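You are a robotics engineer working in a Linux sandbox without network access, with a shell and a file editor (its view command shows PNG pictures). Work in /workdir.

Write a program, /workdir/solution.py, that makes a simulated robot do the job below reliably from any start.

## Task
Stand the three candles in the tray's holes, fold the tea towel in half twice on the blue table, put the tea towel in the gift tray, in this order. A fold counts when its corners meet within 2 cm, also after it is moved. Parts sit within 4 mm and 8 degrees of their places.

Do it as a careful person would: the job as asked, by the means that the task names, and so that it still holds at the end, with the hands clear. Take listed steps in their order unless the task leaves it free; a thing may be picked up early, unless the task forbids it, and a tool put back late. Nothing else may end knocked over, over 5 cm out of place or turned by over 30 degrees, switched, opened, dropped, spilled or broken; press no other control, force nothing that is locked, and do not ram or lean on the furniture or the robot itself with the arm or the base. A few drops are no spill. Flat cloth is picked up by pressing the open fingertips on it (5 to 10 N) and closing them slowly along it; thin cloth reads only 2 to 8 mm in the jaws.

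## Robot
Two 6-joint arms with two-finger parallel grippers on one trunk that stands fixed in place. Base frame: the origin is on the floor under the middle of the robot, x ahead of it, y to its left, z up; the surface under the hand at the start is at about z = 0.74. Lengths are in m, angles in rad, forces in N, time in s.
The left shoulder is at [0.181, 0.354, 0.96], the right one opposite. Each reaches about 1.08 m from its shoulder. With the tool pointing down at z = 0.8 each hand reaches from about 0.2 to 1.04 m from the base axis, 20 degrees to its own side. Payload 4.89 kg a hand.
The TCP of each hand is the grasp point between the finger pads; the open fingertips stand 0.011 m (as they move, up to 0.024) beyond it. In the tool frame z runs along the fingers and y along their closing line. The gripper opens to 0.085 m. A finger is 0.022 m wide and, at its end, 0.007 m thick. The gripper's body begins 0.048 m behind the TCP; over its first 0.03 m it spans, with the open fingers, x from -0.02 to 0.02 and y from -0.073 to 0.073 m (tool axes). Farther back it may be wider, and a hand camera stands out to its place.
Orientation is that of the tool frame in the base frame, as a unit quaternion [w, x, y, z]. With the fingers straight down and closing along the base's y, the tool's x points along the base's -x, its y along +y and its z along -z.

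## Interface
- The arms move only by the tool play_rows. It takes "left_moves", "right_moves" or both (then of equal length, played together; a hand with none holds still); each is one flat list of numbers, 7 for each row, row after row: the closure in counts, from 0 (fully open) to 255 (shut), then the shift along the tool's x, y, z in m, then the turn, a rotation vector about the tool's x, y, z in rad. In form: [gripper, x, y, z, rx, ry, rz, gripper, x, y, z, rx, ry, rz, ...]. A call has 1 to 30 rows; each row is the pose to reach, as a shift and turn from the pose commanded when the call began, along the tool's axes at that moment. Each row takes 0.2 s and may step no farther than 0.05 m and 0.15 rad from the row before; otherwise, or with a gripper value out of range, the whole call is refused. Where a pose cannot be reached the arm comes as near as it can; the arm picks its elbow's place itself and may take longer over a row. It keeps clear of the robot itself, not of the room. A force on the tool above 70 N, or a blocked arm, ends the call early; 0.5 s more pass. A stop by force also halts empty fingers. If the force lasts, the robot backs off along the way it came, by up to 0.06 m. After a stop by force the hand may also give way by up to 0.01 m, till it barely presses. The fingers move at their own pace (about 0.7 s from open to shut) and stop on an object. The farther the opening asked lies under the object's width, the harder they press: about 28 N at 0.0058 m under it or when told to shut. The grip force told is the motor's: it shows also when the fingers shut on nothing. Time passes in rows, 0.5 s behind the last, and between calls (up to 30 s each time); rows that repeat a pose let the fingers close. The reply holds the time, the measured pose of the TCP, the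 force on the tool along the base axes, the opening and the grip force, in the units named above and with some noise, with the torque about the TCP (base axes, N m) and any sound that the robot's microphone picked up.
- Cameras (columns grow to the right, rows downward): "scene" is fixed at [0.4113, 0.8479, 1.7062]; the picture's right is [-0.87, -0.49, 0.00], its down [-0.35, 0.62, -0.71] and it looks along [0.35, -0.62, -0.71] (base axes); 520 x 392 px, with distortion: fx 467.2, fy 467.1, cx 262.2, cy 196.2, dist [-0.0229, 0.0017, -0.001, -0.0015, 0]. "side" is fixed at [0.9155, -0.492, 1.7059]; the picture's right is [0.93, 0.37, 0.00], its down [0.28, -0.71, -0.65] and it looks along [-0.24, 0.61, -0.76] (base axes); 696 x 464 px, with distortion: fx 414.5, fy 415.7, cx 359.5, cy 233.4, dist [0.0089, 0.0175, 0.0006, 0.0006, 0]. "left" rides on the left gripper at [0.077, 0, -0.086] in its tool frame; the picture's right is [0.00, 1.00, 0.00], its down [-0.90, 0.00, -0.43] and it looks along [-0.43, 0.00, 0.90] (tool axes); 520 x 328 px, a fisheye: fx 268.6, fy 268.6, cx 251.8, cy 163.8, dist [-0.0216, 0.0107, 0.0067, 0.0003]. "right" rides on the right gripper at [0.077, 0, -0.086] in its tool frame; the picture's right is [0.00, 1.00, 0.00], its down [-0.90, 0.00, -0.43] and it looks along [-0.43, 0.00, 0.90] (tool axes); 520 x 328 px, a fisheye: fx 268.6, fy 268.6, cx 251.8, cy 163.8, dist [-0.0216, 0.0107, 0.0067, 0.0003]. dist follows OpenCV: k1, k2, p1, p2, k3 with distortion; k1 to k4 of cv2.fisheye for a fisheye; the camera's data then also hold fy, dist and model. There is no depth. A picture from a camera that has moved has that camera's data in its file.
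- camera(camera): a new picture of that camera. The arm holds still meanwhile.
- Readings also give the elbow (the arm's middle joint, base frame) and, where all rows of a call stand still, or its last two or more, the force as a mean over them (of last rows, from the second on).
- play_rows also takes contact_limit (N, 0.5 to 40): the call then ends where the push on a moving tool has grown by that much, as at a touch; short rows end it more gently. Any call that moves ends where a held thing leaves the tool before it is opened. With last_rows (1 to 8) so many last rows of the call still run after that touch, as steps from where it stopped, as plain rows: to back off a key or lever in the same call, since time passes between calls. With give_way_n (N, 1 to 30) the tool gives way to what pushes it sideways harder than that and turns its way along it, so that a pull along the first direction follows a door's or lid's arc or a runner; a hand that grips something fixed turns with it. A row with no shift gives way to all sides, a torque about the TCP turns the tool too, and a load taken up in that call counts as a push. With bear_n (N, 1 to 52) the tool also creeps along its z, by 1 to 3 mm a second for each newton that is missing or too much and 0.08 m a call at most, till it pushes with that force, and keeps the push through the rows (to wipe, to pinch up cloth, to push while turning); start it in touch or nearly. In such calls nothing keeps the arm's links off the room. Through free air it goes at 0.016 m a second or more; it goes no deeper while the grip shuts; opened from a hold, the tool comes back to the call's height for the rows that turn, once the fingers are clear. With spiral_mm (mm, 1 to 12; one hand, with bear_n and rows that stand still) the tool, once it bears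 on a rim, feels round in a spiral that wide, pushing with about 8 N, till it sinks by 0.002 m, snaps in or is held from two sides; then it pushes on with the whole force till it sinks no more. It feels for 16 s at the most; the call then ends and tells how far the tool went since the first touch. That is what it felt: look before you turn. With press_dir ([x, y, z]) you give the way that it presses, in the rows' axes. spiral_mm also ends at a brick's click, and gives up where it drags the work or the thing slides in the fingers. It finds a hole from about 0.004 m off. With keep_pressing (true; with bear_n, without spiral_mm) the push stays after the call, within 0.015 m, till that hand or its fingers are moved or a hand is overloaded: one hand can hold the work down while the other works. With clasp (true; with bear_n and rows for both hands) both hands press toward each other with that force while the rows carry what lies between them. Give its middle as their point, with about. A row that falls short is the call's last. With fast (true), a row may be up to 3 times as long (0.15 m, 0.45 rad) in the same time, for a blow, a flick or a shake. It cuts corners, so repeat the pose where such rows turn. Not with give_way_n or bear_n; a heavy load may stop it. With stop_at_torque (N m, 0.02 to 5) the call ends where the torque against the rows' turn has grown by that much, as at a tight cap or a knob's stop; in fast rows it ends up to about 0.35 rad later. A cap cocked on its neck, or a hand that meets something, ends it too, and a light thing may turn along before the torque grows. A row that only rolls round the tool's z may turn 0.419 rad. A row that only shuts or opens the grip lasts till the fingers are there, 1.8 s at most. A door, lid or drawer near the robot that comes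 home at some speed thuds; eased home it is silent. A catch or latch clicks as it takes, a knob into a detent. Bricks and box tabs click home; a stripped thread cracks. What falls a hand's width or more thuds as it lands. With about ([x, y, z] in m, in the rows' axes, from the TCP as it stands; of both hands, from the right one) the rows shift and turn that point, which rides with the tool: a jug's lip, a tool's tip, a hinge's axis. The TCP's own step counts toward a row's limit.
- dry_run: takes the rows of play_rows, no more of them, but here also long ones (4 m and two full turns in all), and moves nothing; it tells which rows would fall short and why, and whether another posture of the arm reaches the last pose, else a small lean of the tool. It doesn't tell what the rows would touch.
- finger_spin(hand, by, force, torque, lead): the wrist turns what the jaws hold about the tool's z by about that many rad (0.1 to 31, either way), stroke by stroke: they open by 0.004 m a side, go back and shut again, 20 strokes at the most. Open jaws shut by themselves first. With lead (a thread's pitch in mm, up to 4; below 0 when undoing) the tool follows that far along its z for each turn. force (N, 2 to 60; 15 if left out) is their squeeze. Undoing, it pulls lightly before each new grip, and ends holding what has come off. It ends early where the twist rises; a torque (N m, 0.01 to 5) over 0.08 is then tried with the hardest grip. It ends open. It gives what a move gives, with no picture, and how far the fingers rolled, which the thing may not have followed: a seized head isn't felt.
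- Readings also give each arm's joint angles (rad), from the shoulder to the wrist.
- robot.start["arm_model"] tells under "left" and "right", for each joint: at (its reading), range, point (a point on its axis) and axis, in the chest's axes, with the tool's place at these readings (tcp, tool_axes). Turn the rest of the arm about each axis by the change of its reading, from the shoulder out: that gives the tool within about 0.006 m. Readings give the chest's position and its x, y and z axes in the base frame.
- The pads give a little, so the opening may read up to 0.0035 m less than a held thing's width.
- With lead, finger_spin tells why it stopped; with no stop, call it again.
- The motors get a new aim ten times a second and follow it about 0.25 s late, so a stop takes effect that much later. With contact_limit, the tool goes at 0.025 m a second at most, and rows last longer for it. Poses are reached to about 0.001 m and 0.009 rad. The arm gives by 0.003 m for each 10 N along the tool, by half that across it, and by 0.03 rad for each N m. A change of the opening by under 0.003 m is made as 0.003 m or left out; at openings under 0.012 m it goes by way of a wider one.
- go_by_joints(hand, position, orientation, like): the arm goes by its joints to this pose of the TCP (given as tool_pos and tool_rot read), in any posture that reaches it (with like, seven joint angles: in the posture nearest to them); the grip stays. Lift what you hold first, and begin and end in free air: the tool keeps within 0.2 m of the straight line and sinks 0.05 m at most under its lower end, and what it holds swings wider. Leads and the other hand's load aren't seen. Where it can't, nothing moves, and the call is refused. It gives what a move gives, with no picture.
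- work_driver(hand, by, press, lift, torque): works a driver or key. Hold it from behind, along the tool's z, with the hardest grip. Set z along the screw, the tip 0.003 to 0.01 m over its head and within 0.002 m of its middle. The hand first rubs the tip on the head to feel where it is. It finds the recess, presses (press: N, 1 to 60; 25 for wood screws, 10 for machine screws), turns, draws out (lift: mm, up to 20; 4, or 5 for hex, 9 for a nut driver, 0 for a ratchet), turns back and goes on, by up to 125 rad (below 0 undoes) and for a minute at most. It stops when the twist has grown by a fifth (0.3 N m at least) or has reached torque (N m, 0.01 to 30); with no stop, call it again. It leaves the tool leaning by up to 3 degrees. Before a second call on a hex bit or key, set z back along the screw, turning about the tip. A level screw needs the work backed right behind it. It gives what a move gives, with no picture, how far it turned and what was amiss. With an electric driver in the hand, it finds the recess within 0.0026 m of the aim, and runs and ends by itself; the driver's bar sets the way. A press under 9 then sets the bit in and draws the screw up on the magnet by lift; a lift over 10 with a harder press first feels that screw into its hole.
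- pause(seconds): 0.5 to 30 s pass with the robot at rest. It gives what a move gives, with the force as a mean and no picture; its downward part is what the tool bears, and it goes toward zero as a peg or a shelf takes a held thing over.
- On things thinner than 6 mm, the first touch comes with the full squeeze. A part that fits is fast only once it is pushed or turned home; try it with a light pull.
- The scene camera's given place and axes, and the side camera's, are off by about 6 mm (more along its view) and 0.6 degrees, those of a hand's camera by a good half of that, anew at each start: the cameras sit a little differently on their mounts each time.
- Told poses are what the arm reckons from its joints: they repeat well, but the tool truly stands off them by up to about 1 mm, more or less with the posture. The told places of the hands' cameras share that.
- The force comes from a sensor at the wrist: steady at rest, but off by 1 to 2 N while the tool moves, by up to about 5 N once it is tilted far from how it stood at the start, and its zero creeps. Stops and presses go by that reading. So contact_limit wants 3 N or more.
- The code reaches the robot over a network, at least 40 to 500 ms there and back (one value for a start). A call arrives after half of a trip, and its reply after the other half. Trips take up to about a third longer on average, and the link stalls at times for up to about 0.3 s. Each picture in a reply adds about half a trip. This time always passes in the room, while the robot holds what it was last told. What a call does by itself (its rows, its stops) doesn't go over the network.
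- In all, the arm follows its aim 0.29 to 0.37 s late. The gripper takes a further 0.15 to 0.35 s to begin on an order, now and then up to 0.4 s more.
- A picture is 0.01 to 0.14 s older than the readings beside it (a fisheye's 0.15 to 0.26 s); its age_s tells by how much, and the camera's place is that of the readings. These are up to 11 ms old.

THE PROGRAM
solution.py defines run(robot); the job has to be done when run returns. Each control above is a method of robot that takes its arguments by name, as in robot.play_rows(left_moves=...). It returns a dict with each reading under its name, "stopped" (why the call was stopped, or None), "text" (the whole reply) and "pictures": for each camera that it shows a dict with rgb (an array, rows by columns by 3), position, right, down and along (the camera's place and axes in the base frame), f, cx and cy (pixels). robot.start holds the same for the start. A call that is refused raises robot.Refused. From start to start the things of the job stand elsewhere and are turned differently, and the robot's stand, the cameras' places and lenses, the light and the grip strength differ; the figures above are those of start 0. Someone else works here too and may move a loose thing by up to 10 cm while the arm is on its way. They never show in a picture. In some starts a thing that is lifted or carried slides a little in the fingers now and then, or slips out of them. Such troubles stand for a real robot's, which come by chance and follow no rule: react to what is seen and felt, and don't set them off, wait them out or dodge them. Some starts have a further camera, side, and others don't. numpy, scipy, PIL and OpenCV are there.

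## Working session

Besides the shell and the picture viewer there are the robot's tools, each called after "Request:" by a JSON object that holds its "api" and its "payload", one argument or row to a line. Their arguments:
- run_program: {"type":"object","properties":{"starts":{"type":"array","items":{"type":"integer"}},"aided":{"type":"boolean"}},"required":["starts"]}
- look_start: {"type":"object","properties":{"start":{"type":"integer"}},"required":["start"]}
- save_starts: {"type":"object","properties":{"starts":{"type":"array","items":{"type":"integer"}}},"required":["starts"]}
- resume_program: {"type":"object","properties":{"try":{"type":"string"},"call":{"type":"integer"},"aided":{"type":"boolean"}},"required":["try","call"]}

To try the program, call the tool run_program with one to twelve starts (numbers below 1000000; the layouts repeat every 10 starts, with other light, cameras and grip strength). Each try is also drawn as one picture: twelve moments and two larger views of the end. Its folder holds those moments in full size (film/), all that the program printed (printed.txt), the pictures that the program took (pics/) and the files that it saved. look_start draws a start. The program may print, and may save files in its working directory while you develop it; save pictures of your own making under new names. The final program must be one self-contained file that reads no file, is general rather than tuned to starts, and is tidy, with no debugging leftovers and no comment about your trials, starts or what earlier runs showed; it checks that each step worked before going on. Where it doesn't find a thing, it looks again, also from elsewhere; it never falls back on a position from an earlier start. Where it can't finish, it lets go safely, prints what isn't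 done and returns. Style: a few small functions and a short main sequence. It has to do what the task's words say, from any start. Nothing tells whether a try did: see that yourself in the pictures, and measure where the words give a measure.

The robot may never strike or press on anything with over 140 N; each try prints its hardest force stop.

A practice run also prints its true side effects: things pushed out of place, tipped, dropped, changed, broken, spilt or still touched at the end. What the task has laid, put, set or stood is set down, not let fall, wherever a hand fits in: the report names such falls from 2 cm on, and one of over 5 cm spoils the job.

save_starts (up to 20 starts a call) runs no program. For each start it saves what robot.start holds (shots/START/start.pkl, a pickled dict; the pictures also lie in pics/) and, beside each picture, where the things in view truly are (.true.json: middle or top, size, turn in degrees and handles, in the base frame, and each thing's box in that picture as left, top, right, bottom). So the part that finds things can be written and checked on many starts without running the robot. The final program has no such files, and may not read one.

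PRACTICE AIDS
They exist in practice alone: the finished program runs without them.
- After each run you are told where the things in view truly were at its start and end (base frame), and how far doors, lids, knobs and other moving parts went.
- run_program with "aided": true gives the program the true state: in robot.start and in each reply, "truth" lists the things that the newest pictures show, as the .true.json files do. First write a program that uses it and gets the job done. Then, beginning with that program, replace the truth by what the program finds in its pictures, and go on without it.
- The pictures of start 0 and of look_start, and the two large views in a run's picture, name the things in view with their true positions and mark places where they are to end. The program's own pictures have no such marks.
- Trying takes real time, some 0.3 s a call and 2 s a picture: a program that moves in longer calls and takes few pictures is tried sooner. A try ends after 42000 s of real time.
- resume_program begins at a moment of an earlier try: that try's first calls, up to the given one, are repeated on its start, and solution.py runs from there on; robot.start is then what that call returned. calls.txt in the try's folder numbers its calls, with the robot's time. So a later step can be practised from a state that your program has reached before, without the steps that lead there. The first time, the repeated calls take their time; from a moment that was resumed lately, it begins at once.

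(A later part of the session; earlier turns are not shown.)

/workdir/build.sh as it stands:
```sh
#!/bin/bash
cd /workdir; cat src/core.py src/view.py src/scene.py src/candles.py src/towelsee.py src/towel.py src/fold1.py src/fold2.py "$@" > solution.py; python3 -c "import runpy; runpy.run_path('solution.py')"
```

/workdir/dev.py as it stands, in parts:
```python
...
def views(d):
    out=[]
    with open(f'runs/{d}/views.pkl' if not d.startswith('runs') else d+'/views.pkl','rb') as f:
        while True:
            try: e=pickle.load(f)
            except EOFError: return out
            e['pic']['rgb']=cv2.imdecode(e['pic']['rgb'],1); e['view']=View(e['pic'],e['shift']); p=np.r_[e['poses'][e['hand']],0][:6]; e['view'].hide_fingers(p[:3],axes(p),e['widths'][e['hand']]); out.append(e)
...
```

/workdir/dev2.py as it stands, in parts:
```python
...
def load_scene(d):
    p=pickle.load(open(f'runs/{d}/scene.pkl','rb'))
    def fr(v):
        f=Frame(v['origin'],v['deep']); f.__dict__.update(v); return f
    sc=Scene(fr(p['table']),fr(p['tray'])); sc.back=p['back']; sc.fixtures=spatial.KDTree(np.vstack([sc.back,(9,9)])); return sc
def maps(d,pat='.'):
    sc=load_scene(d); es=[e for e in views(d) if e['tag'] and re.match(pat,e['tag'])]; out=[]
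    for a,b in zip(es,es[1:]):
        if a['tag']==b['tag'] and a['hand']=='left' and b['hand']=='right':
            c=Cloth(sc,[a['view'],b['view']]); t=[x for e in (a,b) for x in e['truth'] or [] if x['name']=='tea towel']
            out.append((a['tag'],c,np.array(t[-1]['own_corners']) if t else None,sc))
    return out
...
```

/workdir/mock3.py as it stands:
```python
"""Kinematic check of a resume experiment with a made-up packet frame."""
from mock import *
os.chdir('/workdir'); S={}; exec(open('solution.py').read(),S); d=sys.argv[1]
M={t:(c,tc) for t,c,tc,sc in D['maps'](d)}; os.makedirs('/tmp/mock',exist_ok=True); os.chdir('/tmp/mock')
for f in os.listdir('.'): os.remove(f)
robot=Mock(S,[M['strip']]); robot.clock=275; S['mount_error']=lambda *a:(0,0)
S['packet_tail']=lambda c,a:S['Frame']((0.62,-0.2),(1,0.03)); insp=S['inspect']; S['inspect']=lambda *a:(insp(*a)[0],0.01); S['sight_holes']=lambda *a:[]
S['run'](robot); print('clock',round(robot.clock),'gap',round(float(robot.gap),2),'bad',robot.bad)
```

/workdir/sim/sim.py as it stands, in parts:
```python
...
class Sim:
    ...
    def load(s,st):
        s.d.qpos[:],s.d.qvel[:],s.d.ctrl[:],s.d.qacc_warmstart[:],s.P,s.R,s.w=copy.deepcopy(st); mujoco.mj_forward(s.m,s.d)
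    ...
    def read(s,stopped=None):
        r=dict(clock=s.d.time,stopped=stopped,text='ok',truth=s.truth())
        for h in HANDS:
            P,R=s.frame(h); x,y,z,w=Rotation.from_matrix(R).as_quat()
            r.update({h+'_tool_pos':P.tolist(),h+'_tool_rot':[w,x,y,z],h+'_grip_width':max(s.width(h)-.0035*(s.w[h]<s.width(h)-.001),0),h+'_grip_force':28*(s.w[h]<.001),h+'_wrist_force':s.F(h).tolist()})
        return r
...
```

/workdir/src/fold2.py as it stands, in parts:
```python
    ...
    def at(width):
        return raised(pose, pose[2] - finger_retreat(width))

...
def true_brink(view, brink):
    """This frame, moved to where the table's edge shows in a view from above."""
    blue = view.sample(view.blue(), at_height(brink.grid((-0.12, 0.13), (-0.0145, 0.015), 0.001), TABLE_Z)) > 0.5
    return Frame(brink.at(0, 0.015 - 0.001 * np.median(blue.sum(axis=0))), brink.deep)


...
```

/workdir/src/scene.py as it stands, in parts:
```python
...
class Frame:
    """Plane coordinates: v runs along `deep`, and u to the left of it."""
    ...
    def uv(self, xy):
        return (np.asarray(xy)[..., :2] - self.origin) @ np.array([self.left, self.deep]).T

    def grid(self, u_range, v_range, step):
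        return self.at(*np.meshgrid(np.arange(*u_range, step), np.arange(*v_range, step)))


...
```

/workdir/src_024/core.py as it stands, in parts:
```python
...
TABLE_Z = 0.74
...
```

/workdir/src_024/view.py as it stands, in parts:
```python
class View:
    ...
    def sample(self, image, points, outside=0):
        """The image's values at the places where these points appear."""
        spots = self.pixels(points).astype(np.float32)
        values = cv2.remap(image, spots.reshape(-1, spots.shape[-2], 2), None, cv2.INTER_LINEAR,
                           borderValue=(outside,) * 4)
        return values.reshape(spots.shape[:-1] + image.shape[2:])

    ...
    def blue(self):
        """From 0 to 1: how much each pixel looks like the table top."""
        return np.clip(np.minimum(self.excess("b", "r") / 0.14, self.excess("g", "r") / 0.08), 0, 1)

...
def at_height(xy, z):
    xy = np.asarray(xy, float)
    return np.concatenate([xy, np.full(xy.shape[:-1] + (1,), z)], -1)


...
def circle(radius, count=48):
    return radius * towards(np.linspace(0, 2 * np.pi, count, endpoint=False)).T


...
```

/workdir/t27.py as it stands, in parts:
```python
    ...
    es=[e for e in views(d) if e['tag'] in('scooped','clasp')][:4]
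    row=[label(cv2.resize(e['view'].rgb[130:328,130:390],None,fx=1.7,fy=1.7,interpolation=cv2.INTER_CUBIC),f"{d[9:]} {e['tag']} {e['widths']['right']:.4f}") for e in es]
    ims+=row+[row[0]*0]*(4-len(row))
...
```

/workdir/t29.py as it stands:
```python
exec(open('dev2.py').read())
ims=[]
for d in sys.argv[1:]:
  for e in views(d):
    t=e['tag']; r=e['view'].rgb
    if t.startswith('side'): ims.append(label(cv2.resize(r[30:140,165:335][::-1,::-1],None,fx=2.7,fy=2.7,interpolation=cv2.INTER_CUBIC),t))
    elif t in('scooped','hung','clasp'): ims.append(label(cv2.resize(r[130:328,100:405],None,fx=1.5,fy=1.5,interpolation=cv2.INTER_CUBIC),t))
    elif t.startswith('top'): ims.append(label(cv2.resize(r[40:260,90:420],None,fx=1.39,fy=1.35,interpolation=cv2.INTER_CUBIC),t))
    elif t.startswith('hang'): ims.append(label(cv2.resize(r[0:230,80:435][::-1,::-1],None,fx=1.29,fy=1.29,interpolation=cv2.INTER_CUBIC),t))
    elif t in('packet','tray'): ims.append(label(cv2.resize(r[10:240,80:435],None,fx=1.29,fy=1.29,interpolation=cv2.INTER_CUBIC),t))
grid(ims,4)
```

```bash
cd /workdir; cat src/candles.py src/fold1.py
```

```text
CANDLE_GRIP = CANDLE_HEIGHT - 0.012  # the grasp point above the candle's foot
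CLEAR_Z = TABLE_Z + 0.14  # empty fingers pass over everything at this height
FAR_AWAY = (9, 9)
VIEWPOINTS = [(0, 0), (0.12, 0.08), (-0.12, -0.08), (0.08, -0.1)]  # shifts of a survey: to the left, and outwards


class Scene:
    """What is known of the table and the things on it."""

    def __init__(self, table, tray):
        self.table, self.tray = table, tray
        self.candles, self.seated, self.neighbours, self.clutter = [], [], [], np.zeros((0, 2))
        self.fixtures = None

    def room(self, points, ignoring):
        """How far these points are from the things on the table, but for the one at `ignoring`."""
        others = self.clutter[(np.linalg.norm(self.clutter - ignoring, axis=1) > 0.075)
                              & ~in_tray(self.tray, self.clutter, 0.04)]
        rims = [candle + circle(CANDLE_RADIUS) for candle in self.neighbours]
        return spatial.KDTree(np.vstack([others, *rims, *self.seated, FAR_AWAY])).query(points)[0]


def reach_pose(hand, xy, z, most=0.95, turn=0.0):
    """The pose at this point with the least tilt that the arm reaches; None if there is none."""
    for lean in np.arange(0, most + 0.01, 0.05):
        pose = pose_at((*xy, z), bearing(hand, xy) + turn, lean)
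        if spare_reach(hand, pose) > (0.012 if lean < 0.62 else 0.003):
            return pose
    return None


def nearer_hand(xy):
    return min(HANDS, key=lambda hand: distance_to(hand, xy))


def raised(pose, z):
    return np.array([*pose[:2], z, *pose[3:]])


def route(arms, hand, goal):
    """The way of an empty hand to a pose: up first, and down last."""
    here = arms.aim[hand]
    return [within_reach(hand, raised(pose, CLEAR_Z)) for pose in (here, goal) if pose[2] < CLEAR_Z - 0.01] + [goal]


def least_gap(poses, stages):
    """How near the arms come when the hands go from these poses through these stages."""
    gaps = []
    for stage in stages:
        ends = {**poses, **stage}
        gaps.append(arm_gap({hand: np.linspace(poses[hand], ends[hand], 12) for hand in HANDS}).min())
        poses = ends
    return min(gaps)


def go(arms, goals, opening=JAW_SPAN):
    """Takes the empty hands to their poses, or to rest; one after the other where they might meet."""
    poses = {**arms.rest, **goals}
    turns = [[{hand: poses[hand]} for hand in order] for order in itertools.permutations(HANDS)]
    plans = [[poses], *turns, *([{hand: arms.rest[hand] for hand in last}, first, last] for first, last in turns)]
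    for stage in max(plans, key=lambda plan: min(least_gap(arms.aim, plan), 0.25)):
        for _ in range(3):
            arms.move({hand: route(arms, hand, pose) for hand, pose in stage.items()}, jaws=dict.fromkeys(goals, opening))
            if all(np.linalg.norm(arms.pose(hand)[:3] - pose[:3]) < 0.025 for hand, pose in stage.items()):
                break
        else:
            arms.log("STUCK")  # dev
            raise Stuck


def look_at(arms, targets, distance, yaw=None, slant=0.3, offset=0.3):
    """A view of each hand's target from this near, or from as near as the arm gets."""
    def nearest_pose(hand):
        poses = (view_pose(hand, targets[hand], distance + more, yaw, slant, offset) for more in (0, 0.1, 0.2, 0.4))
        return next((pose for pose in poses if pose is not None), arms.rest[hand])

    go(arms, {hand: nearest_pose(hand) for hand in targets})
    return [arms.look(hand) for hand in targets]


def survey(arms, middle, yaw, attempt=0, distance=0.6):
    """One view of each half of the table; from other places with each attempt."""
    left, out = VIEWPOINTS[attempt % len(VIEWPOINTS)]
    frame = Frame(middle, towards(yaw))
    targets = {hand: at_height(frame.at(left + 0.27 * SIDE[hand], out), TABLE_Z) for hand in HANDS}
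    return look_at(arms, targets, distance, yaw, 0.3, 0.2)


def note_things(scene, views):
    """Updates the standing candles and the covered places of the table from these views."""
    scene.candles = []
    for view in views:
        for candle in find_candles(view, scene.table, scene.tray):
            if (np.linalg.norm(candle - view.position[:2]) < 0.65 and any(reach_pose(hand, candle, CLEAR_Z) is not None for hand in HANDS)
                    and all(np.linalg.norm(candle - known) > 0.035 for known in scene.candles)):
                scene.candles.append(candle)
    grid = table_grid(scene.table, 0.005, 0.015)
    blue = np.max([view.sample(view.blue(), at_height(grid, TABLE_Z)) for view in views], axis=0)
    scene.clutter = grid[opened(blue < 0.4, 2)]


def find_scene(arms):
    """Finds the table, the tray and the candles; None if they aren't to be seen."""
    start = [View(picture) for picture in arms.robot.start["pictures"].values()]
    middle = np.median(table_points(start), axis=0)
    for attempt in range(len(VIEWPOINTS)):
        views = survey(arms, middle - 0.12 * unit(middle), heading(middle), attempt)
        table = find_table(views)
        trays = [tray for view in views if table and (tray := find_tray(view, table))]
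        if trays:
            arms.rest = {hand: rest_pose(hand, bearing(hand, table.at(SIDE[hand] * table.length / 2, 0))) for hand in HANDS}
            scene = Scene(table, trays[-1])
            note_things(scene, views)
            back = scene.clutter[table.uv(scene.clutter)[:, 1] > table.depth - 0.15]
            scene.fixtures = spatial.KDTree(np.vstack([back, FAR_AWAY]))
            pickle.dump(dict(table=vars(scene.table), tray=vars(scene.tray), back=back), open("scene.pkl", "wb"))  # dev
            return scene
    return None


def free_spot(scene, candle, hands, reach, room, edge=0.08):
    """A place for this candle on the table, with room round it and within reach of these hands."""
    grid = table_grid(scene.table, 0.01, edge).reshape(-1, 2)
    grid = grid[~in_tray(scene.tray, grid, room)]
    far = np.max([distance_to(hand, grid) for hand in hands], axis=0)
    cost = (8 * np.maximum(far - reach, 0) + 10 * (far > reach + 0.115) + 0.5 * np.linalg.norm(grid - candle, axis=1)
            - 25 * np.minimum(scene.room(grid, candle), room))
    return grid[cost.argmin()]


def carry_way(scene, hand, start, end):
    """The way of a candle's foot from start to end: round what lies between or, failing that, over it."""
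    ways = []
    for detour in np.arange(-0.24, 0.25, 0.03):
        share = np.linspace(0, 1, int((np.linalg.norm(end - start) + 2 * abs(detour)) / 0.035) + 2)[:, None]
        way = start + share * (end - start) + detour * np.sin(np.pi * share) * across(unit(end - start))
        height = np.where(in_tray(scene.tray, way, 0.065), TRAY_RIM + 0.022, TABLE_Z + 0.022)
        height[1:-1][scene.room(way[1:-1], start) < 0.05] = TABLE_Z + 0.11
        height = np.maximum(height, ndimage.maximum_filter1d(height, 3) - 0.02)
        depth, far = scene.table.uv(way)[:, 1], distance_to(hand, way)
        astray = depth.min() < min(0.06, depth[0], depth[-1]) or far.max() > max(0.88, far[0], far[-1])
        ways.append((np.sum(height - TABLE_Z) + 9 * astray * abs(detour) / 0.03, np.column_stack([way, height])))
    return min(ways, key=lambda entry: entry[0])[1]


def holds_candle(arms, hand):
    return 0.036 < arms.width(hand) < 0.05


def sight_candle(arms, scene, hand, spot):
    """Looks closely for a standing candle near this spot and returns its exact place, or None."""
    for _ in range(3):
        view, = look_at(arms, {hand: at_height(spot, TABLE_Z + CANDLE_HEIGHT)}, 0.23)
        seen = [candle for candle in find_candles(view, scene.table, scene.tray) if np.linalg.norm(candle - spot) < 0.15]
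        nearest, *scene.neighbours = sorted(seen, key=lambda candle: np.linalg.norm(candle - spot)) or [None]
        if nearest is None or np.linalg.norm(nearest - spot) < 0.03:
            return nearest
        spot = nearest
    return None


def grip_turn(scene, hand, spot):
    """How far the hand is to turn from the arm's direction so that its fingers pass the candles nearby."""
    def room(turn):
        fingers = spot + np.outer([-0.04, 0.04], across(towards(bearing(hand, spot) + turn)))
        return spatial.distance.cdist(fingers, [*scene.neighbours, FAR_AWAY]).min()

    turns = [turn for turn in (0, 0.4, -0.4, 0.8, -0.8, 1.2, -1.2) if reach_pose(hand, spot, CLEAR_Z, turn=turn) is not None]
    return max(turns, key=lambda turn: min(room(turn), 0.044), default=0)


def grasp_candle(arms, hand, pose, opening=0.068):
    go(arms, {hand: raised(pose, pose[2] + 0.04)}, opening)
    if not arms.move({hand: [pose]}, contact_limit=5):
        arms.grip({hand: 0.03})
    arms.log(f"grasp {pose}", hand)  # dev
    return holds_candle(arms, hand)


def carry_candle(arms, scene, hand, start, end, floor):
    """Takes the candle at start and brings it over end. Returns whether the hand still holds it."""
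    turn = grip_turn(scene, hand, start)
    poses = [reach_pose(hand, xy, z, turn=by) for xy, by in ((start, turn), (end, 0)) for z in (TABLE_Z + CANDLE_GRIP, CLEAR_Z)]
    if any(pose is None for pose in poses):
        return False
    tilt = max(pose[4] for pose in poses)
    feet = [(*start, TABLE_Z), *carry_way(scene, hand, start, end), (*end, floor + 0.035)]
    turns = np.interp(range(len(feet)), [2, len(feet) - 0.99], [turn, 0])
    way = [pose_at((x, y, z + CANDLE_GRIP), bearing(hand, (x, y)) + by, tilt) for (x, y, z), by in zip(feet, turns)]
    if grasp_candle(arms, hand, way[0]):
        arms.move({hand: way[1:]})
    arms.log(f"carried to {end} top {max(f[2] for f in feet):.3f}", hand)  # dev
    return holds_candle(arms, hand)


def let_go(arms, hand):
    arms.grip({hand: max(0.056, arms.jaws[hand])})
    arms.move({hand: [raised(arms.aim[hand], max(CLEAR_Z, arms.aim[hand][2]))]})


def lower(arms, hand, z, force=6):
    """Lowers the hand towards this height till what it holds touches."""
    arms.move({hand: [raised(arms.aim[hand], z - 0.004)]}, contact_limit=force)
    arms.log("lowered " + arms.text()[:40], hand)  # dev


def seat_candle(arms, hand):
    """Lowers the held candle into the hole under it, feeling for the hole if it meets the rim. Returns whether it is in."""
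    def seated():
        return (arms.pose(hand)[2] < TRAY_FLOOR + CANDLE_GRIP + 0.005
                or held_lid_height(arms.look(hand), arms.pose(hand)) < TRAY_FLOOR + CANDLE_HEIGHT + 0.006)

    for force in (6, 12):
        lower(arms, hand, TRAY_FLOOR + CANDLE_GRIP, force)
        if seated():
            return True
    down = axes(arms.aim[hand]).T @ [0, 0, -1]
    arms.play({hand: [(arms.aim[hand], arms.jaws[hand])] * 2}, bear_n=8, spiral_mm=5, press_dir=list(map(float, down)))
    arms.log("spiral " + arms.text(), hand)  # dev
    return seated()


def put_back(arms, hand, spot):
    """Stands the held candle on the table again."""
    back = pose_at((*spot, TABLE_Z + CANDLE_GRIP + 0.035), bearing(hand, spot), arms.aim[hand][4])
    arms.move({hand: [within_reach(hand, raised(pose, CLEAR_Z + 0.04)) for pose in (arms.aim[hand], back)] + [back]})
    arms.log("PUT BACK")  # dev
    lower(arms, hand, TABLE_Z + CANDLE_GRIP)


def sight_holes(arms, scene):
    """Looks closely at the insert; returns the places of its empty holes, or None if it isn't seen."""
    for distance in (0.26, 0.26, 0.45, 0.26):
        view, = look_at(arms, {"right": at_height(scene.tray.origin, INSERT_TOP)}, distance, scene.tray.yaw, 0.2, 0.25)
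        expected, tray = scene.tray.origin, find_tray(view, scene.table)
        scene.tray = tray or scene.tray
        if tray and distance < 0.3 and np.linalg.norm(tray.origin - expected) < 0.04:
            shade = np.log(view.rgb[..., 0] + 10)
            fits = [fit_disc(view, shade, tray.at(k * HOLE_PITCH, 0.003), HOLE_RADIUS, INSERT_TOP) for k in (-1, 0, 1)]
            scene.seated = [tray.at(k * HOLE_PITCH, 0) for k, (_, clarity) in zip((-1, 0, 1), fits) if clarity <= 0.35]
            arms.log(f"holes {fits}")  # dev
            return [hole for hole, clarity in fits if clarity > 0.35]
    return None


def relay_candle(arms, scene, spot):
    """The left hand brings a candle to where the right one reaches it; returns that place, or None."""
    spot = sight_candle(arms, scene, "left", spot)
    if spot is None:
        return None
    relay = free_spot(scene, spot, HANDS, 0.9, 0.07)
    scene.clutter = scene.clutter[np.linalg.norm(scene.clutter - spot, axis=1) > 0.05]
    held = carry_candle(arms, scene, "left", spot, relay, TABLE_Z)
    if held:
        lower(arms, "left", TABLE_Z + CANDLE_GRIP)
    let_go(arms, "left")
    return relay if held else None


def fetch_candle(arms, scene, spot, hole):
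    """Stands the candle near this spot in the hole. Returns whether all went as meant."""
    if reach_pose("right", spot, CLEAR_Z, most=0.5) is None:
        spot = relay_candle(arms, scene, spot)
    if spot is None or (spot := sight_candle(arms, scene, "right", spot)) is None:
        return False
    held = carry_candle(arms, scene, "right", spot, hole, INSERT_TOP)
    scene.clutter = scene.clutter[np.linalg.norm(scene.clutter - spot, axis=1) > 0.05]
    seated = held and tray_in_place(arms.look("right"), scene.tray) and seat_candle(arms, "right")
    if not seated and holds_candle(arms, "right"):
        put_back(arms, "right", spot)
    let_go(arms, "right")
    return seated


def lying_grip(middle, foot, floor):
    """The grip across a lying candle that leans most towards its foot: that lean, the hand and the pose."""
    place = (*(middle - 0.015 * foot), floor + CANDLE_RADIUS + 0.01)
    for sign in (1, -1):
        for lean in np.arange(0.5, -0.61, -0.05):
            for hand in reversed(HANDS):
                pose = pose_at(place, near_bearing(hand, place, heading(sign * foot)), sign * lean)
                if min(spare_reach(hand, pose), spare_reach(hand, raised(pose, CLEAR_Z))) > 0.012:
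                    return min(lean, sign), hand, pose
    return None


def stand_up_candle(arms, scene, views):
    """Stands a fallen candle up again or, if no hand can lean enough for that, lays it where one can."""
    hints = [hint for view in views if (hint := find_fallen(view, scene.table, scene.tray))]
    if not hints:
        return
    middle = max(hints, key=lambda hint: hint[0])[1]
    floor = TRAY_FLOOR if in_tray(scene.tray, middle) else TABLE_Z
    view, = look_at(arms, {nearer_hand(middle): at_height(middle, floor)}, 0.3, slant=0.05, offset=0.2)
    fallen = find_fallen(view, scene.table, scene.tray)
    arms.log(f"fallen {fallen} {fallen and lying_grip(*fallen[1:], floor)}")  # dev
    if not fallen or fallen[0] < 2.2 or not (grip := lying_grip(*fallen[1:], floor)):
        return
    lean, hand, start = grip
    spot = free_spot(scene, middle, [hand], 0.78, 0.15, edge=0.18)
    yaw = bearing(hand, spot) + np.copysign(np.pi / 2, start[3] - bearing(hand, start))
    end = (pose_at((*spot, TABLE_Z + 0.052), yaw, lean - np.pi / 2) if lean > 0.19
           else pose_at((*spot, TABLE_Z + 0.032), yaw, start[4]))
    if grasp_candle(arms, hand, start, 0.058):
        arms.move({hand: [raised(start, CLEAR_Z), raised(end, CLEAR_Z + 0.02), raised(end, end[2] + 0.025)]})
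        lower(arms, hand, end[2] - 0.01)
    let_go(arms, hand)


def place_candle(arms, scene, holes, attempt):
    """One try at filling the first of these holes; it looks for the candles first if none are known."""
    if not scene.candles or not holes:
        views = survey(arms, scene.table.at(0.03, 0.22), scene.table.yaw, attempt)
        note_things(scene, views)
        arms.log(f"candles {scene.candles}")  # dev
        if not scene.candles or not holes:
            stand_up_candle(arms, scene, views)
            return
    scene.candles.sort(key=lambda candle: -distance_to("right", candle))
    if not fetch_candle(arms, scene, scene.candles.pop(), holes[0]):
        scene.candles = []


def place_candles(arms, scene):
    """Returns whether all three holes have their candles."""
    for attempt in range(16):
        with contextlib.suppress(Stuck):
            holes = sight_holes(arms, scene)
            if holes == []:
                return True
            place_candle(arms, scene, holes, attempt)
    return False


def depth_at(cloth, edge, u):
    """How far the cloth reaches from its straight edge at this place."""
    return 0.02 + cloth.extent(edge.at(u, 0.02), edge.deep)


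def end_at(cloth, edge, sign, v):
    """The point of the towel's short edge on this side that is this far from its straight long edge."""
    return edge.at(sign * (0.15 + cloth.extent(edge.at(sign * 0.15, v), sign * edge.left)), v)


def flat_edge(cloth):
    """The straight long edge of the towel if it lies flat, with its stripes in view, but for the opposite hem."""
    edge = cloth.long_edge()
    if edge is None or depth_at(cloth, edge, 0) < 0.255:
        return None
    insets = np.arange(0.004, 0.058, 0.002)
    for sign, v in itertools.product((1, -1), (0.06, 0.12, 0.16, 0.2, 0.24)):
        end = end_at(cloth, edge, sign, v)
        red = cloth.at(cloth.red, end - sign * np.outer(insets, edge.left))
        if (abs(sign * edge.uv(end)[0] - TOWEL_LENGTH / 2) > 0.035 or red.sum() < 4
                or abs(red @ insets / red.sum() - np.mean(STRIPES) - 0.002) > 0.008):
            return None
    return edge


def middle_grips(arms, scene, cloth):
    """By hand, the poses that pinch the middles of the short edges; None unless the towel lies flat and within reach."""
    if not (edge := flat_edge(cloth)):
        return None
    signs = max((dict(zip(HANDS, order)) for order in ((1, -1), (-1, 1))),
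                key=lambda signs: arm_gap({hand: edge.at(sign * 0.23, 0.18) for hand, sign in signs.items()}))
    arms.tag = "flat"  # dev
    cloth = see_closer(arms, scene, cloth, {hand: edge.at(sign * 0.22, 0.1) for hand, sign in signs.items()})
    closer = cloth.long_edge()
    if closer and closer.deep @ edge.deep > 0.99:
        edge = closer
    corners = {hand: edge.at(sign * TOWEL_LENGTH / 2, 0) for hand, sign in signs.items()}
    ends = {hand: corner + TOWEL_WIDTH / 2 * unit(end_at(cloth, edge, signs[hand], TOWEL_WIDTH / 2) - corner)
            for hand, corner in corners.items()}
    crease = unit(ends["left"] - ends["right"])
    poses = {hand: crease_grip(hand, ends[hand] - SIDE[hand] * 0.016 * crease, crease) for hand in HANDS}
    arms.log(f"FLAT {bool(closer)} ends {[np.round(1000 * edge.uv(e)) for e in ends.values()]} true {np.round(1000 * edge.uv(cloth_truth(arms))).astype(int).tolist()} off {[np.round(1000 * edge.uv(fingertips(e))) for e in poses.values()]}")  # dev
    return poses if all(abs(edge.deep @ (fingertips(poses[hand]) - ends[hand])) < 0.003 for hand in HANDS) else None


def fold_lengthwise(arms, scene, poses):
    """Lifts the flat towel by the middles of its short edges and lays it down doubled. Returns the lane."""
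    pinch(arms, poses, 0.055)
    length, slack = TOWEL_WIDTH / 2 - 0.005, np.linalg.norm(hand_gap(arms)) - 0.006
    lane = find_lane(scene, length, TOWEL_LENGTH, {hand: SIDE[hand] * slack / 2 for hand in HANDS},
                     [("right", 0, -0.07)], heading(across(hand_gap(arms))))
    arms.log(f"fold1 {lane.info}")  # dev
    yaws = {hand: turned(pose[3], lane.left) for hand, pose in poses.items()}
    lift(arms, {hand: lane.at(u, 0.03 - length) for hand, u in lane.holds.items()}, length + 0.05, yaws)
    gap = stretch(arms, TOWEL_LENGTH + 0.01) or slack
    lane.holds = {hand: np.sign(u) * (gap - 0.005) / 2 for hand, u in lane.holds.items()}
    arms.robot.pause(seconds=1)
    lay(arms, lane, lane.way(0.003, length / 2), yaws)
    release(arms, dict.fromkeys(HANDS, 0.005 * lane.deep))
    return lane


def strip_edge(cloth, crease_side):
    """A frame at the middle of the open edge of the once folded towel, v towards its crease."""
    middle, along, _, _ = bounding_box(cloth.points)
    box = Frame(middle, across(along) * np.sign(across(along) @ crease_side))
    left, right = (box.at(u, -cloth.extent(box.at(u, 0), -box.deep)) for u in (0.2, -0.2))
    edge = Frame((left + right) / 2, across(right - left))
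    left, right = (cloth.extent(edge.at(0, 0.05), sign * edge.left) for sign in (1, -1))
    return Frame(edge.at((left - right) / 2, 0), edge.deep)


def see_strip(arms, scene, lane):
    """The open edge of the towel that was folded once in this lane, and its depth; None if the layers don't match."""
    targets = {hand: at_height(lane.at(0.17 * np.sign(u), -0.09), TABLE_Z) for hand, u in lane.holds.items()}
    arms.tag = "strip"  # dev
    cloth = Cloth(scene, look_at(arms, targets, 0.36, slant=0.15, offset=0.2))
    if cloth.share < 0.4:
        return None
    edge = strip_edge(cloth, lane.deep)
    depths = np.array([depth_at(cloth, edge, u) for u in (-0.21, -0.15, -0.07, 0.07, 0.15, 0.21)])
    length = 2 * cloth.extent(edge.at(0, 0.05), edge.left)
    report(arms, "strip", edge)  # dev
    arms.log(f"STRIP depths {np.round(1000 * depths).astype(int).tolist()} length {length:.3f} corners {[round(float(k.likeness), 2) for k in cloth.corners]}")  # dev
    if depths.max() > 0.1855 or depths.min() < 0.163 or depths[[0, -1]].min() < 0.169 or not 0.488 < length < 0.505:
        return None
    return edge, depths[2:4].mean()
```

```bash
cd /workdir; python3 - <<'E'
import json,glob
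for s in (76,6,79,80):
    for f in glob.glob(f'shots/{s}/pics/*scene.true.json')[:1]:
        t=json.load(open(f))
        t=t if isinstance(t,list) else t.get('things',t)
        for x in t:
            if 'table' in x['name']: print(s,x)
E
ls shots | tr '\n' ' '; ls runs | tail -30 | tr '\n' ' '; grep -i "table" runs/024_start76/printed.txt | head; cat lg.sh
```

```text
6 {'name': 'blue table', 'top': [0.93, -0.13, 0.74], 'size': [1.28, 0.68], 'yaw': -90.0}
0 1 10 11 12 13 14 15 16 17 18 19 2 3 4 5 6 7 8 9 013_start78 013_start79 013_start80 013_start81 013_start82 013_start83 013_start90 013_start91 014_start79 015_start76 016_start76 017_start100 017_start101 017_start102 017_start103 017_start104 017_start105 017_start106 017_start107 017_start108 017_start109 017_start110 017_start111 018_start76 019_start76 020_start76 021_start76 022_start76 023_start76 024_start76 sed 's/np.float64//g; s/ open 0[.0-9]*//; s/^#[0-9]* \[[0-9]*s clk \([0-9.]*\)\]/\1/' runs/$1/log.txt | cut -c1-${2:-230}
```

```bash
cd /workdir; cat > t40.py <<'E'
exec(open('dev2.py').read())
for f in ('towel','fold1','fold2'): exec(open(f'src/{f}.py').read())
for d in sys.argv[1:]:
    sc=load_scene(d)
    for e in views(d):
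        if e['tag'].startswith(('packet',)):
            v=e['view']
            b=Frame(sc.table.at(sc.table.uv(v.position)[0],0.01),sc.table.deep)
            g=at_height(b.grid((-0.12,0.13),(-0.03,0.012),0.002),TABLE_Z)
            print(d,e['tag'],np.round(v.position,3),np.round(b.origin,3))
            print(np.round(np.median(v.sample(v.blue(),g),axis=1),1))
            rgb=v.sample(v.rgb,at_height(b.grid((-0.2,0.2),(-0.08,0.3),0.0007),TABLE_Z))
            cv2.line(rgb,(0,int(0.08/0.0007)),(40,int(0.08/0.0007)),(255,0,0),1)
            cv2.imwrite('pics/m.png',np.uint8(rgb[::-1,::-1,::-1]))
E
python3 t40.py 024_start76 | head -20
```

```text
024_start76 packet [ 0.687 -0.121  1.102] [ 0.59  -0.121]
[0.  0.  0.  0.  0.  0.  0.  0.  0.  0.4 0.9 1.  1.  1.  1.  1.  1.  1.
 1.  1.  1. ]
024_start76 packet [ 0.708 -0.123  1.103] [ 0.59  -0.123]
[0.  0.  0.  0.  0.  0.  0.  0.  0.  0.3 0.9 1.  1.  1.  1.  1.  1.  1.
 1.  1.  1. ]
```

View /workdir/pics/m.png

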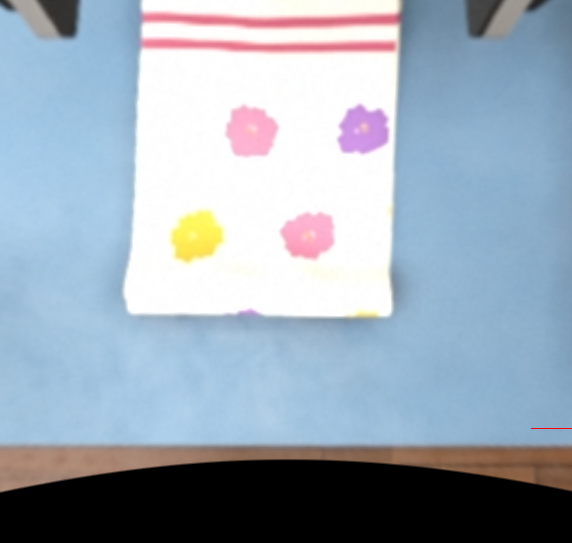

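```bash
cd /workdir; python3 - <<'E'
s=open('src/fold2.py').read()
s=s.replace('''    """This frame, moved to where the table's edge shows in a view from above."""
    blue = view.sample(view.blue(), at_height(brink.grid((-0.12, 0.13), (-0.0145, 0.015), 0.001), TABLE_Z)) > 0.5
    return Frame(brink.at(0, 0.015 - 0.001 * np.median(blue.sum(axis=0))), brink.deep)''','''    """This frame, moved to just inside of where the table's edge shows in a view from above."""
    blue = view.sample(view.blue(), at_height(brink.grid((-0.12, 0.13), (-0.0215, 0), 0.001), TABLE_Z)) > 0.5
    return Frame(brink.at(0, 0.0115 - 0.001 * np.median(blue.sum(axis=0))), brink.deep)''')
open('src/fold2.py','w').write(s)
E
python3 t39.py 024_start76; ./build.sh scenes.py devhead.py exp.py; python3 mock3.py 013_start76 | tail -5
```

```text
024_start76 packet 6 box 254 x 180 fill 0.986 true 9 [ 0.5895 -0.1212]
024_start76 packet 16 box 257 x 185 fill 0.960 true 30 [ 0.5905 -0.1228]
024_start76 tray 15 box 251 x 186 fill 0.940 true 16 [ 0.6015 -0.467 ]
clock 410 gap 0.27 bad 0
```

Request:
{"api": "resume_program", "payload": {
  "try": "013_start76",
  "call": 122,
  "aided": true
}}

```text
start 76: the program ran to its end; ended at 449 s after 67 calls; force stops 0; side effects: none; picture: runs/025_start76/film.png
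truly, at the start (base frame, m): amber candle middle [0.86, 0.249, 0.775], turned -47.0 degrees; amber candle middle [0.982, 0.296, 0.775], turned 72.0 degrees; amber candle middle [0.778, 0.225, 0.775], turned -70.0 degrees; tea towel middle [0.774, -0.097, 0.763], its own corners [[0.892, -0.006, 0.741], [0.829, -0.137, 0.741], [0.655, -0.161, 0.741], [0.755, -0.02, 0.774]], 24% lying open; blue table top [0.93, -0.13, 0.74], turned -90.0 degrees; gift tray top [0.775, -0.465, 0.745], turned -90.0 degrees
truly, at the end (base frame, m): amber candle middle [0.96, -0.465, 0.78], turned -99.0 degrees; amber candle middle [0.958, -0.391, 0.78], turned 22.0 degrees; amber candle middle [0.959, -0.538, 0.78], turned -119.0 degrees; tea towel middle [0.759, -0.463, 0.759], its own corners [[0.639, -0.384, 0.746], [0.657, -0.373, 0.751], [0.64, -0.379, 0.751], [0.639, -0.386, 0.748]], 22% lying open; blue table top [0.93, -0.13, 0.74], turned -90.0 degrees; gift tray top [0.775, -0.465, 0.745], turned -90.0 degrees; gift tray middle [0.815, -0.465, 0.76], turned -90.0 degrees
```

```bash
cd /workdir; sh lg.sh 025_start76; python3 t29.py 025_start76
```

```text
275.6 resumed 013_start76:122
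285.9 pinched 0.055 r:[ 0.77  -0.012  0.766 -0.004  0.006  0.002] w=0.0036 F=[ 0.3 -0.4  9. ]
298.5 clasped 0.04 r:[ 0.702 -0.011  0.771 -0.01   0.006  0.002] w=0.0036 F=[ 0.6  0.1 -0.3]
298.5 == clasp: [[237, 25, 1], [-233, 50, 3], [-242, 53, 0], [232, 30, 0]] top 0.766 pairs [7, 10, 465, 470, 474, 480]
302.9 lifted r:[ 0.648 -0.198  1.045 -1.571 -0.004  0.007] w=0.0036 F=[ 0.5 -0.1  0. ]
315.4 == packet fold: [[80, 30, 0], [83, 37, 5], [81, 24, 4], [73, 26, 1]] top 0.765 pairs [7, 8, 9, 9, 13, 15]
315.4 MISFIT 12 box 256 x 182 fill 0.973
315.4 !VARIANT E3 0.055 side 1.0 1.0 brink -1 [ 0.5895 -0.1975]
325.0 == slid: [[83, -17, 0], [86, -11, 6], [84, -23, 4], [76, -20, 1]] top 0.764 pairs [7, 8, 9, 9, 12, 14]
334.2 TAKEN 0.055 r:[ 0.566 -0.143  0.763 -1.569  0.004  0.911] w=0.0043 F=[ 0.2 -0.4  0.6]
342.1 == hang: [[45, 7, 313], [48, 9, 308], [45, 13, 318], [38, 11, 318]] top 1.059 pairs [6, 7, 8, 9, 11, 14]
348.5 laid r:[ 0.631 -0.143  0.783 -1.566  0.001  0.451] w=0.0041 F=[ 0.8 -0.8  1.7]
358.1 == packet E3: [[81, 28, 0], [86, 40, 5], [82, 25, 5], [76, 25, 1]] top 0.768 pairs [6, 6, 7, 14, 16, 18]
358.1 MISFIT 6 box 252 x 182 fill 0.912
358.1 !VARIANT E2 0.055 side 1.0 1.0 brink -1 [ 0.5895 -0.1975]
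367.4 == slid: [[73, -29, -2], [81, -16, 5], [75, -32, 4], [69, -31, -2]] top 0.764 pairs [4, 7, 9, 17, 17, 20]
375.9 TAKEN 0.055 r:[ 0.567 -0.143  0.764 -1.571  0.     0.907] w=0.0041 F=[-1.  -0.3  1.2]
383.9 == hang: [[37, 126, 324], [45, 134, 323], [40, 122, 330], [34, 123, 328]] top 1.071 pairs [6, 6, 8, 11, 15, 16]
388.9 laid r:[ 0.632 -0.142  0.782 -1.574 -0.006  0.457] w=0.0041 F=[ 0.  -0.5  0. ]
398.9 == packet E2: [[75, 24, 0], [84, 40, 5], [79, 24, 5], [72, 23, 1]] top 0.769 pairs [3, 6, 8, 17, 19, 21]
398.9 MISFIT 10 box 248 x 184 fill 0.898
398.9 !VARIANT E3 0.055 side 1.0 1.0 brink -1 [ 0.5895 -0.1975]
408.3 == slid: [[79, -24, 0], [89, -8, 4], [84, -24, 5], [76, -25, 1]] top 0.77 pairs [3, 7, 9, 17, 19, 22]
412.3 holes [(array([ 0.9688, -0.5461]), np.float32(0.10470375)), (array([ 0.9553, -0.4634]), np.float32(0.11255149)), (array([ 0.9674, -0.3815]), np.float32(0.09049993))]
422.5 TAKEN 0.055 r:[ 0.567 -0.142  0.765 -1.579 -0.01   0.911] w=0.0043 F=[-0.2 -0.5  1.8]
430.4 == hang: [[43, 10, 316], [53, 8, 305], [48, 13, 316], [41, 13, 318]] top 1.059 pairs [4, 6, 7, 13, 15, 18]
437.6 laid r:[ 0.656 -0.409  0.785 -1.579 -0.003  0.446] w=0.0041 F=[ 0.6 -0.9  1. ]
448.9 == tray E3: [[80, -315, 5], [91, -297, 10], [85, -314, 10], [78, -315, 7]] top 0.804 pairs [3, 7, 8, 18, 22, 22]
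448.9 MISFIT 4 box 253 x 176 fill 0.860
448.9 TRAY [[0.775, -0.465, 0.745], [0.815, -0.465, 0.76]] [ 0.954 -0.464]
```

View /workdir/pics/m.png

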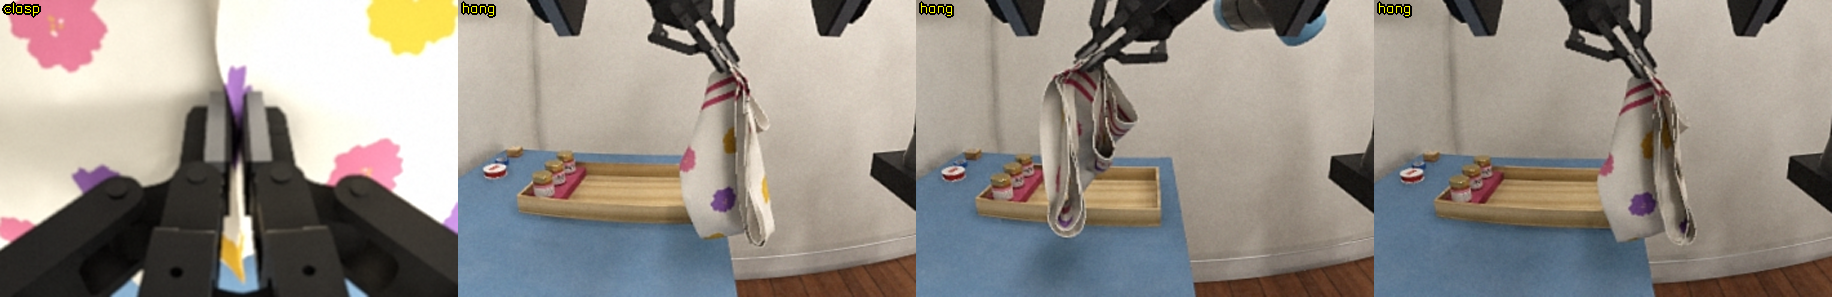

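```bash
cd /workdir; cat t35.py; python3 t35.py 'packet|tray' 025_start76
```

```text
exec(open('dev2.py').read())
ims=[]
for d in sys.argv[2:]:
  for t,c,tc,sc in maps(d,sys.argv[1]):
    ims.append(draw(c,tc,sc,f"{d[9:]} {t} {c.share:.2f}",220))
grid(ims,4)Traceback (most recent call last):
  File "/workdir/t35.py", line 6, in <module>
    grid(ims,4)
    ~~~~^^^^^^^
  File "<string>", line 6, in grid
ValueError: max() iterable argument is empty
```

View /workdir/pics/m.png

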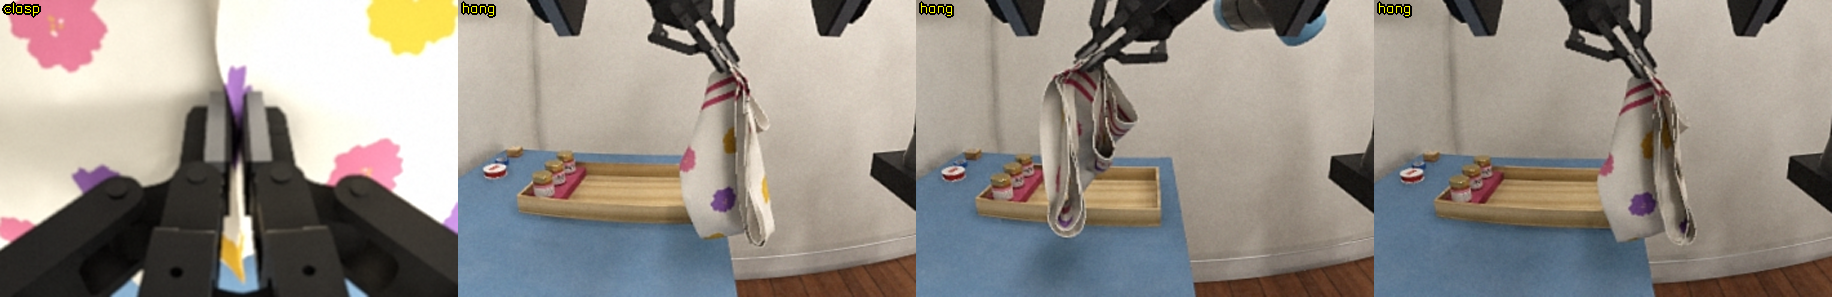

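```bash
cd /workdir; cat > t41.py <<'E'
exec(open('dev2.py').read())
for f in ('towel','fold1','fold2'): exec(open(f'src/{f}.py').read())
ims=[]
for d in sys.argv[1:]:
    sc=load_scene(d)
    for e in views(d):
        if e['tag'].startswith(('packet','tray')):
            v=e['view']; tray=e['tag'].startswith('tray')
            b=Frame(sc.tray.at(0,-0.34),sc.tray.deep) if tray else Frame(sc.table.at(sc.table.uv(v.position)[0],0.01),sc.table.deep)
            rgb=v.sample(v.rgb,at_height(b.grid((-0.135,0.135),(-0.02,0.32),0.001),TABLE_Z+0.01+0.005*tray))
            im=np.ascontiguousarray(np.uint8(rgb[::-1,::-1]))
            t=[x for x in e['truth'] or [] if x['name']=='tea towel']
            txt=f"{d[9:]} {e['tag']}"
            if t:
                txt+=f" {1000*spatial.distance.pdist(t[0]['own_corners']).max():.0f}"
                for u,w in b.uv(np.array(t[0]['own_corners'])): cv2.circle(im,(int((0.135-u)*1000),int((0.32-w)*1000)),2,(0,160,0),-1)
            cv2.putText(im,txt,(3,14),0,0.5,(0,0,0),3); cv2.putText(im,txt,(3,14),0,0.5,(255,255,0),1)
            ims.append(im)
n=min(len(ims),7); h,w=ims[0].shape[:2]
out=np.zeros((h*((len(ims)+n-1)//n),w*n,3),np.uint8)
for i,im in enumerate(ims): out[i//n*h:i//n*h+im.shape[0],i%n*w:i%n*w+im.shape[1]]=im[:h,:w]
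cv2.imwrite('pics/m.png',out[...,::-1])
E
python3 t41.py 025_start76 024_start76
```

```text
(no output)
```

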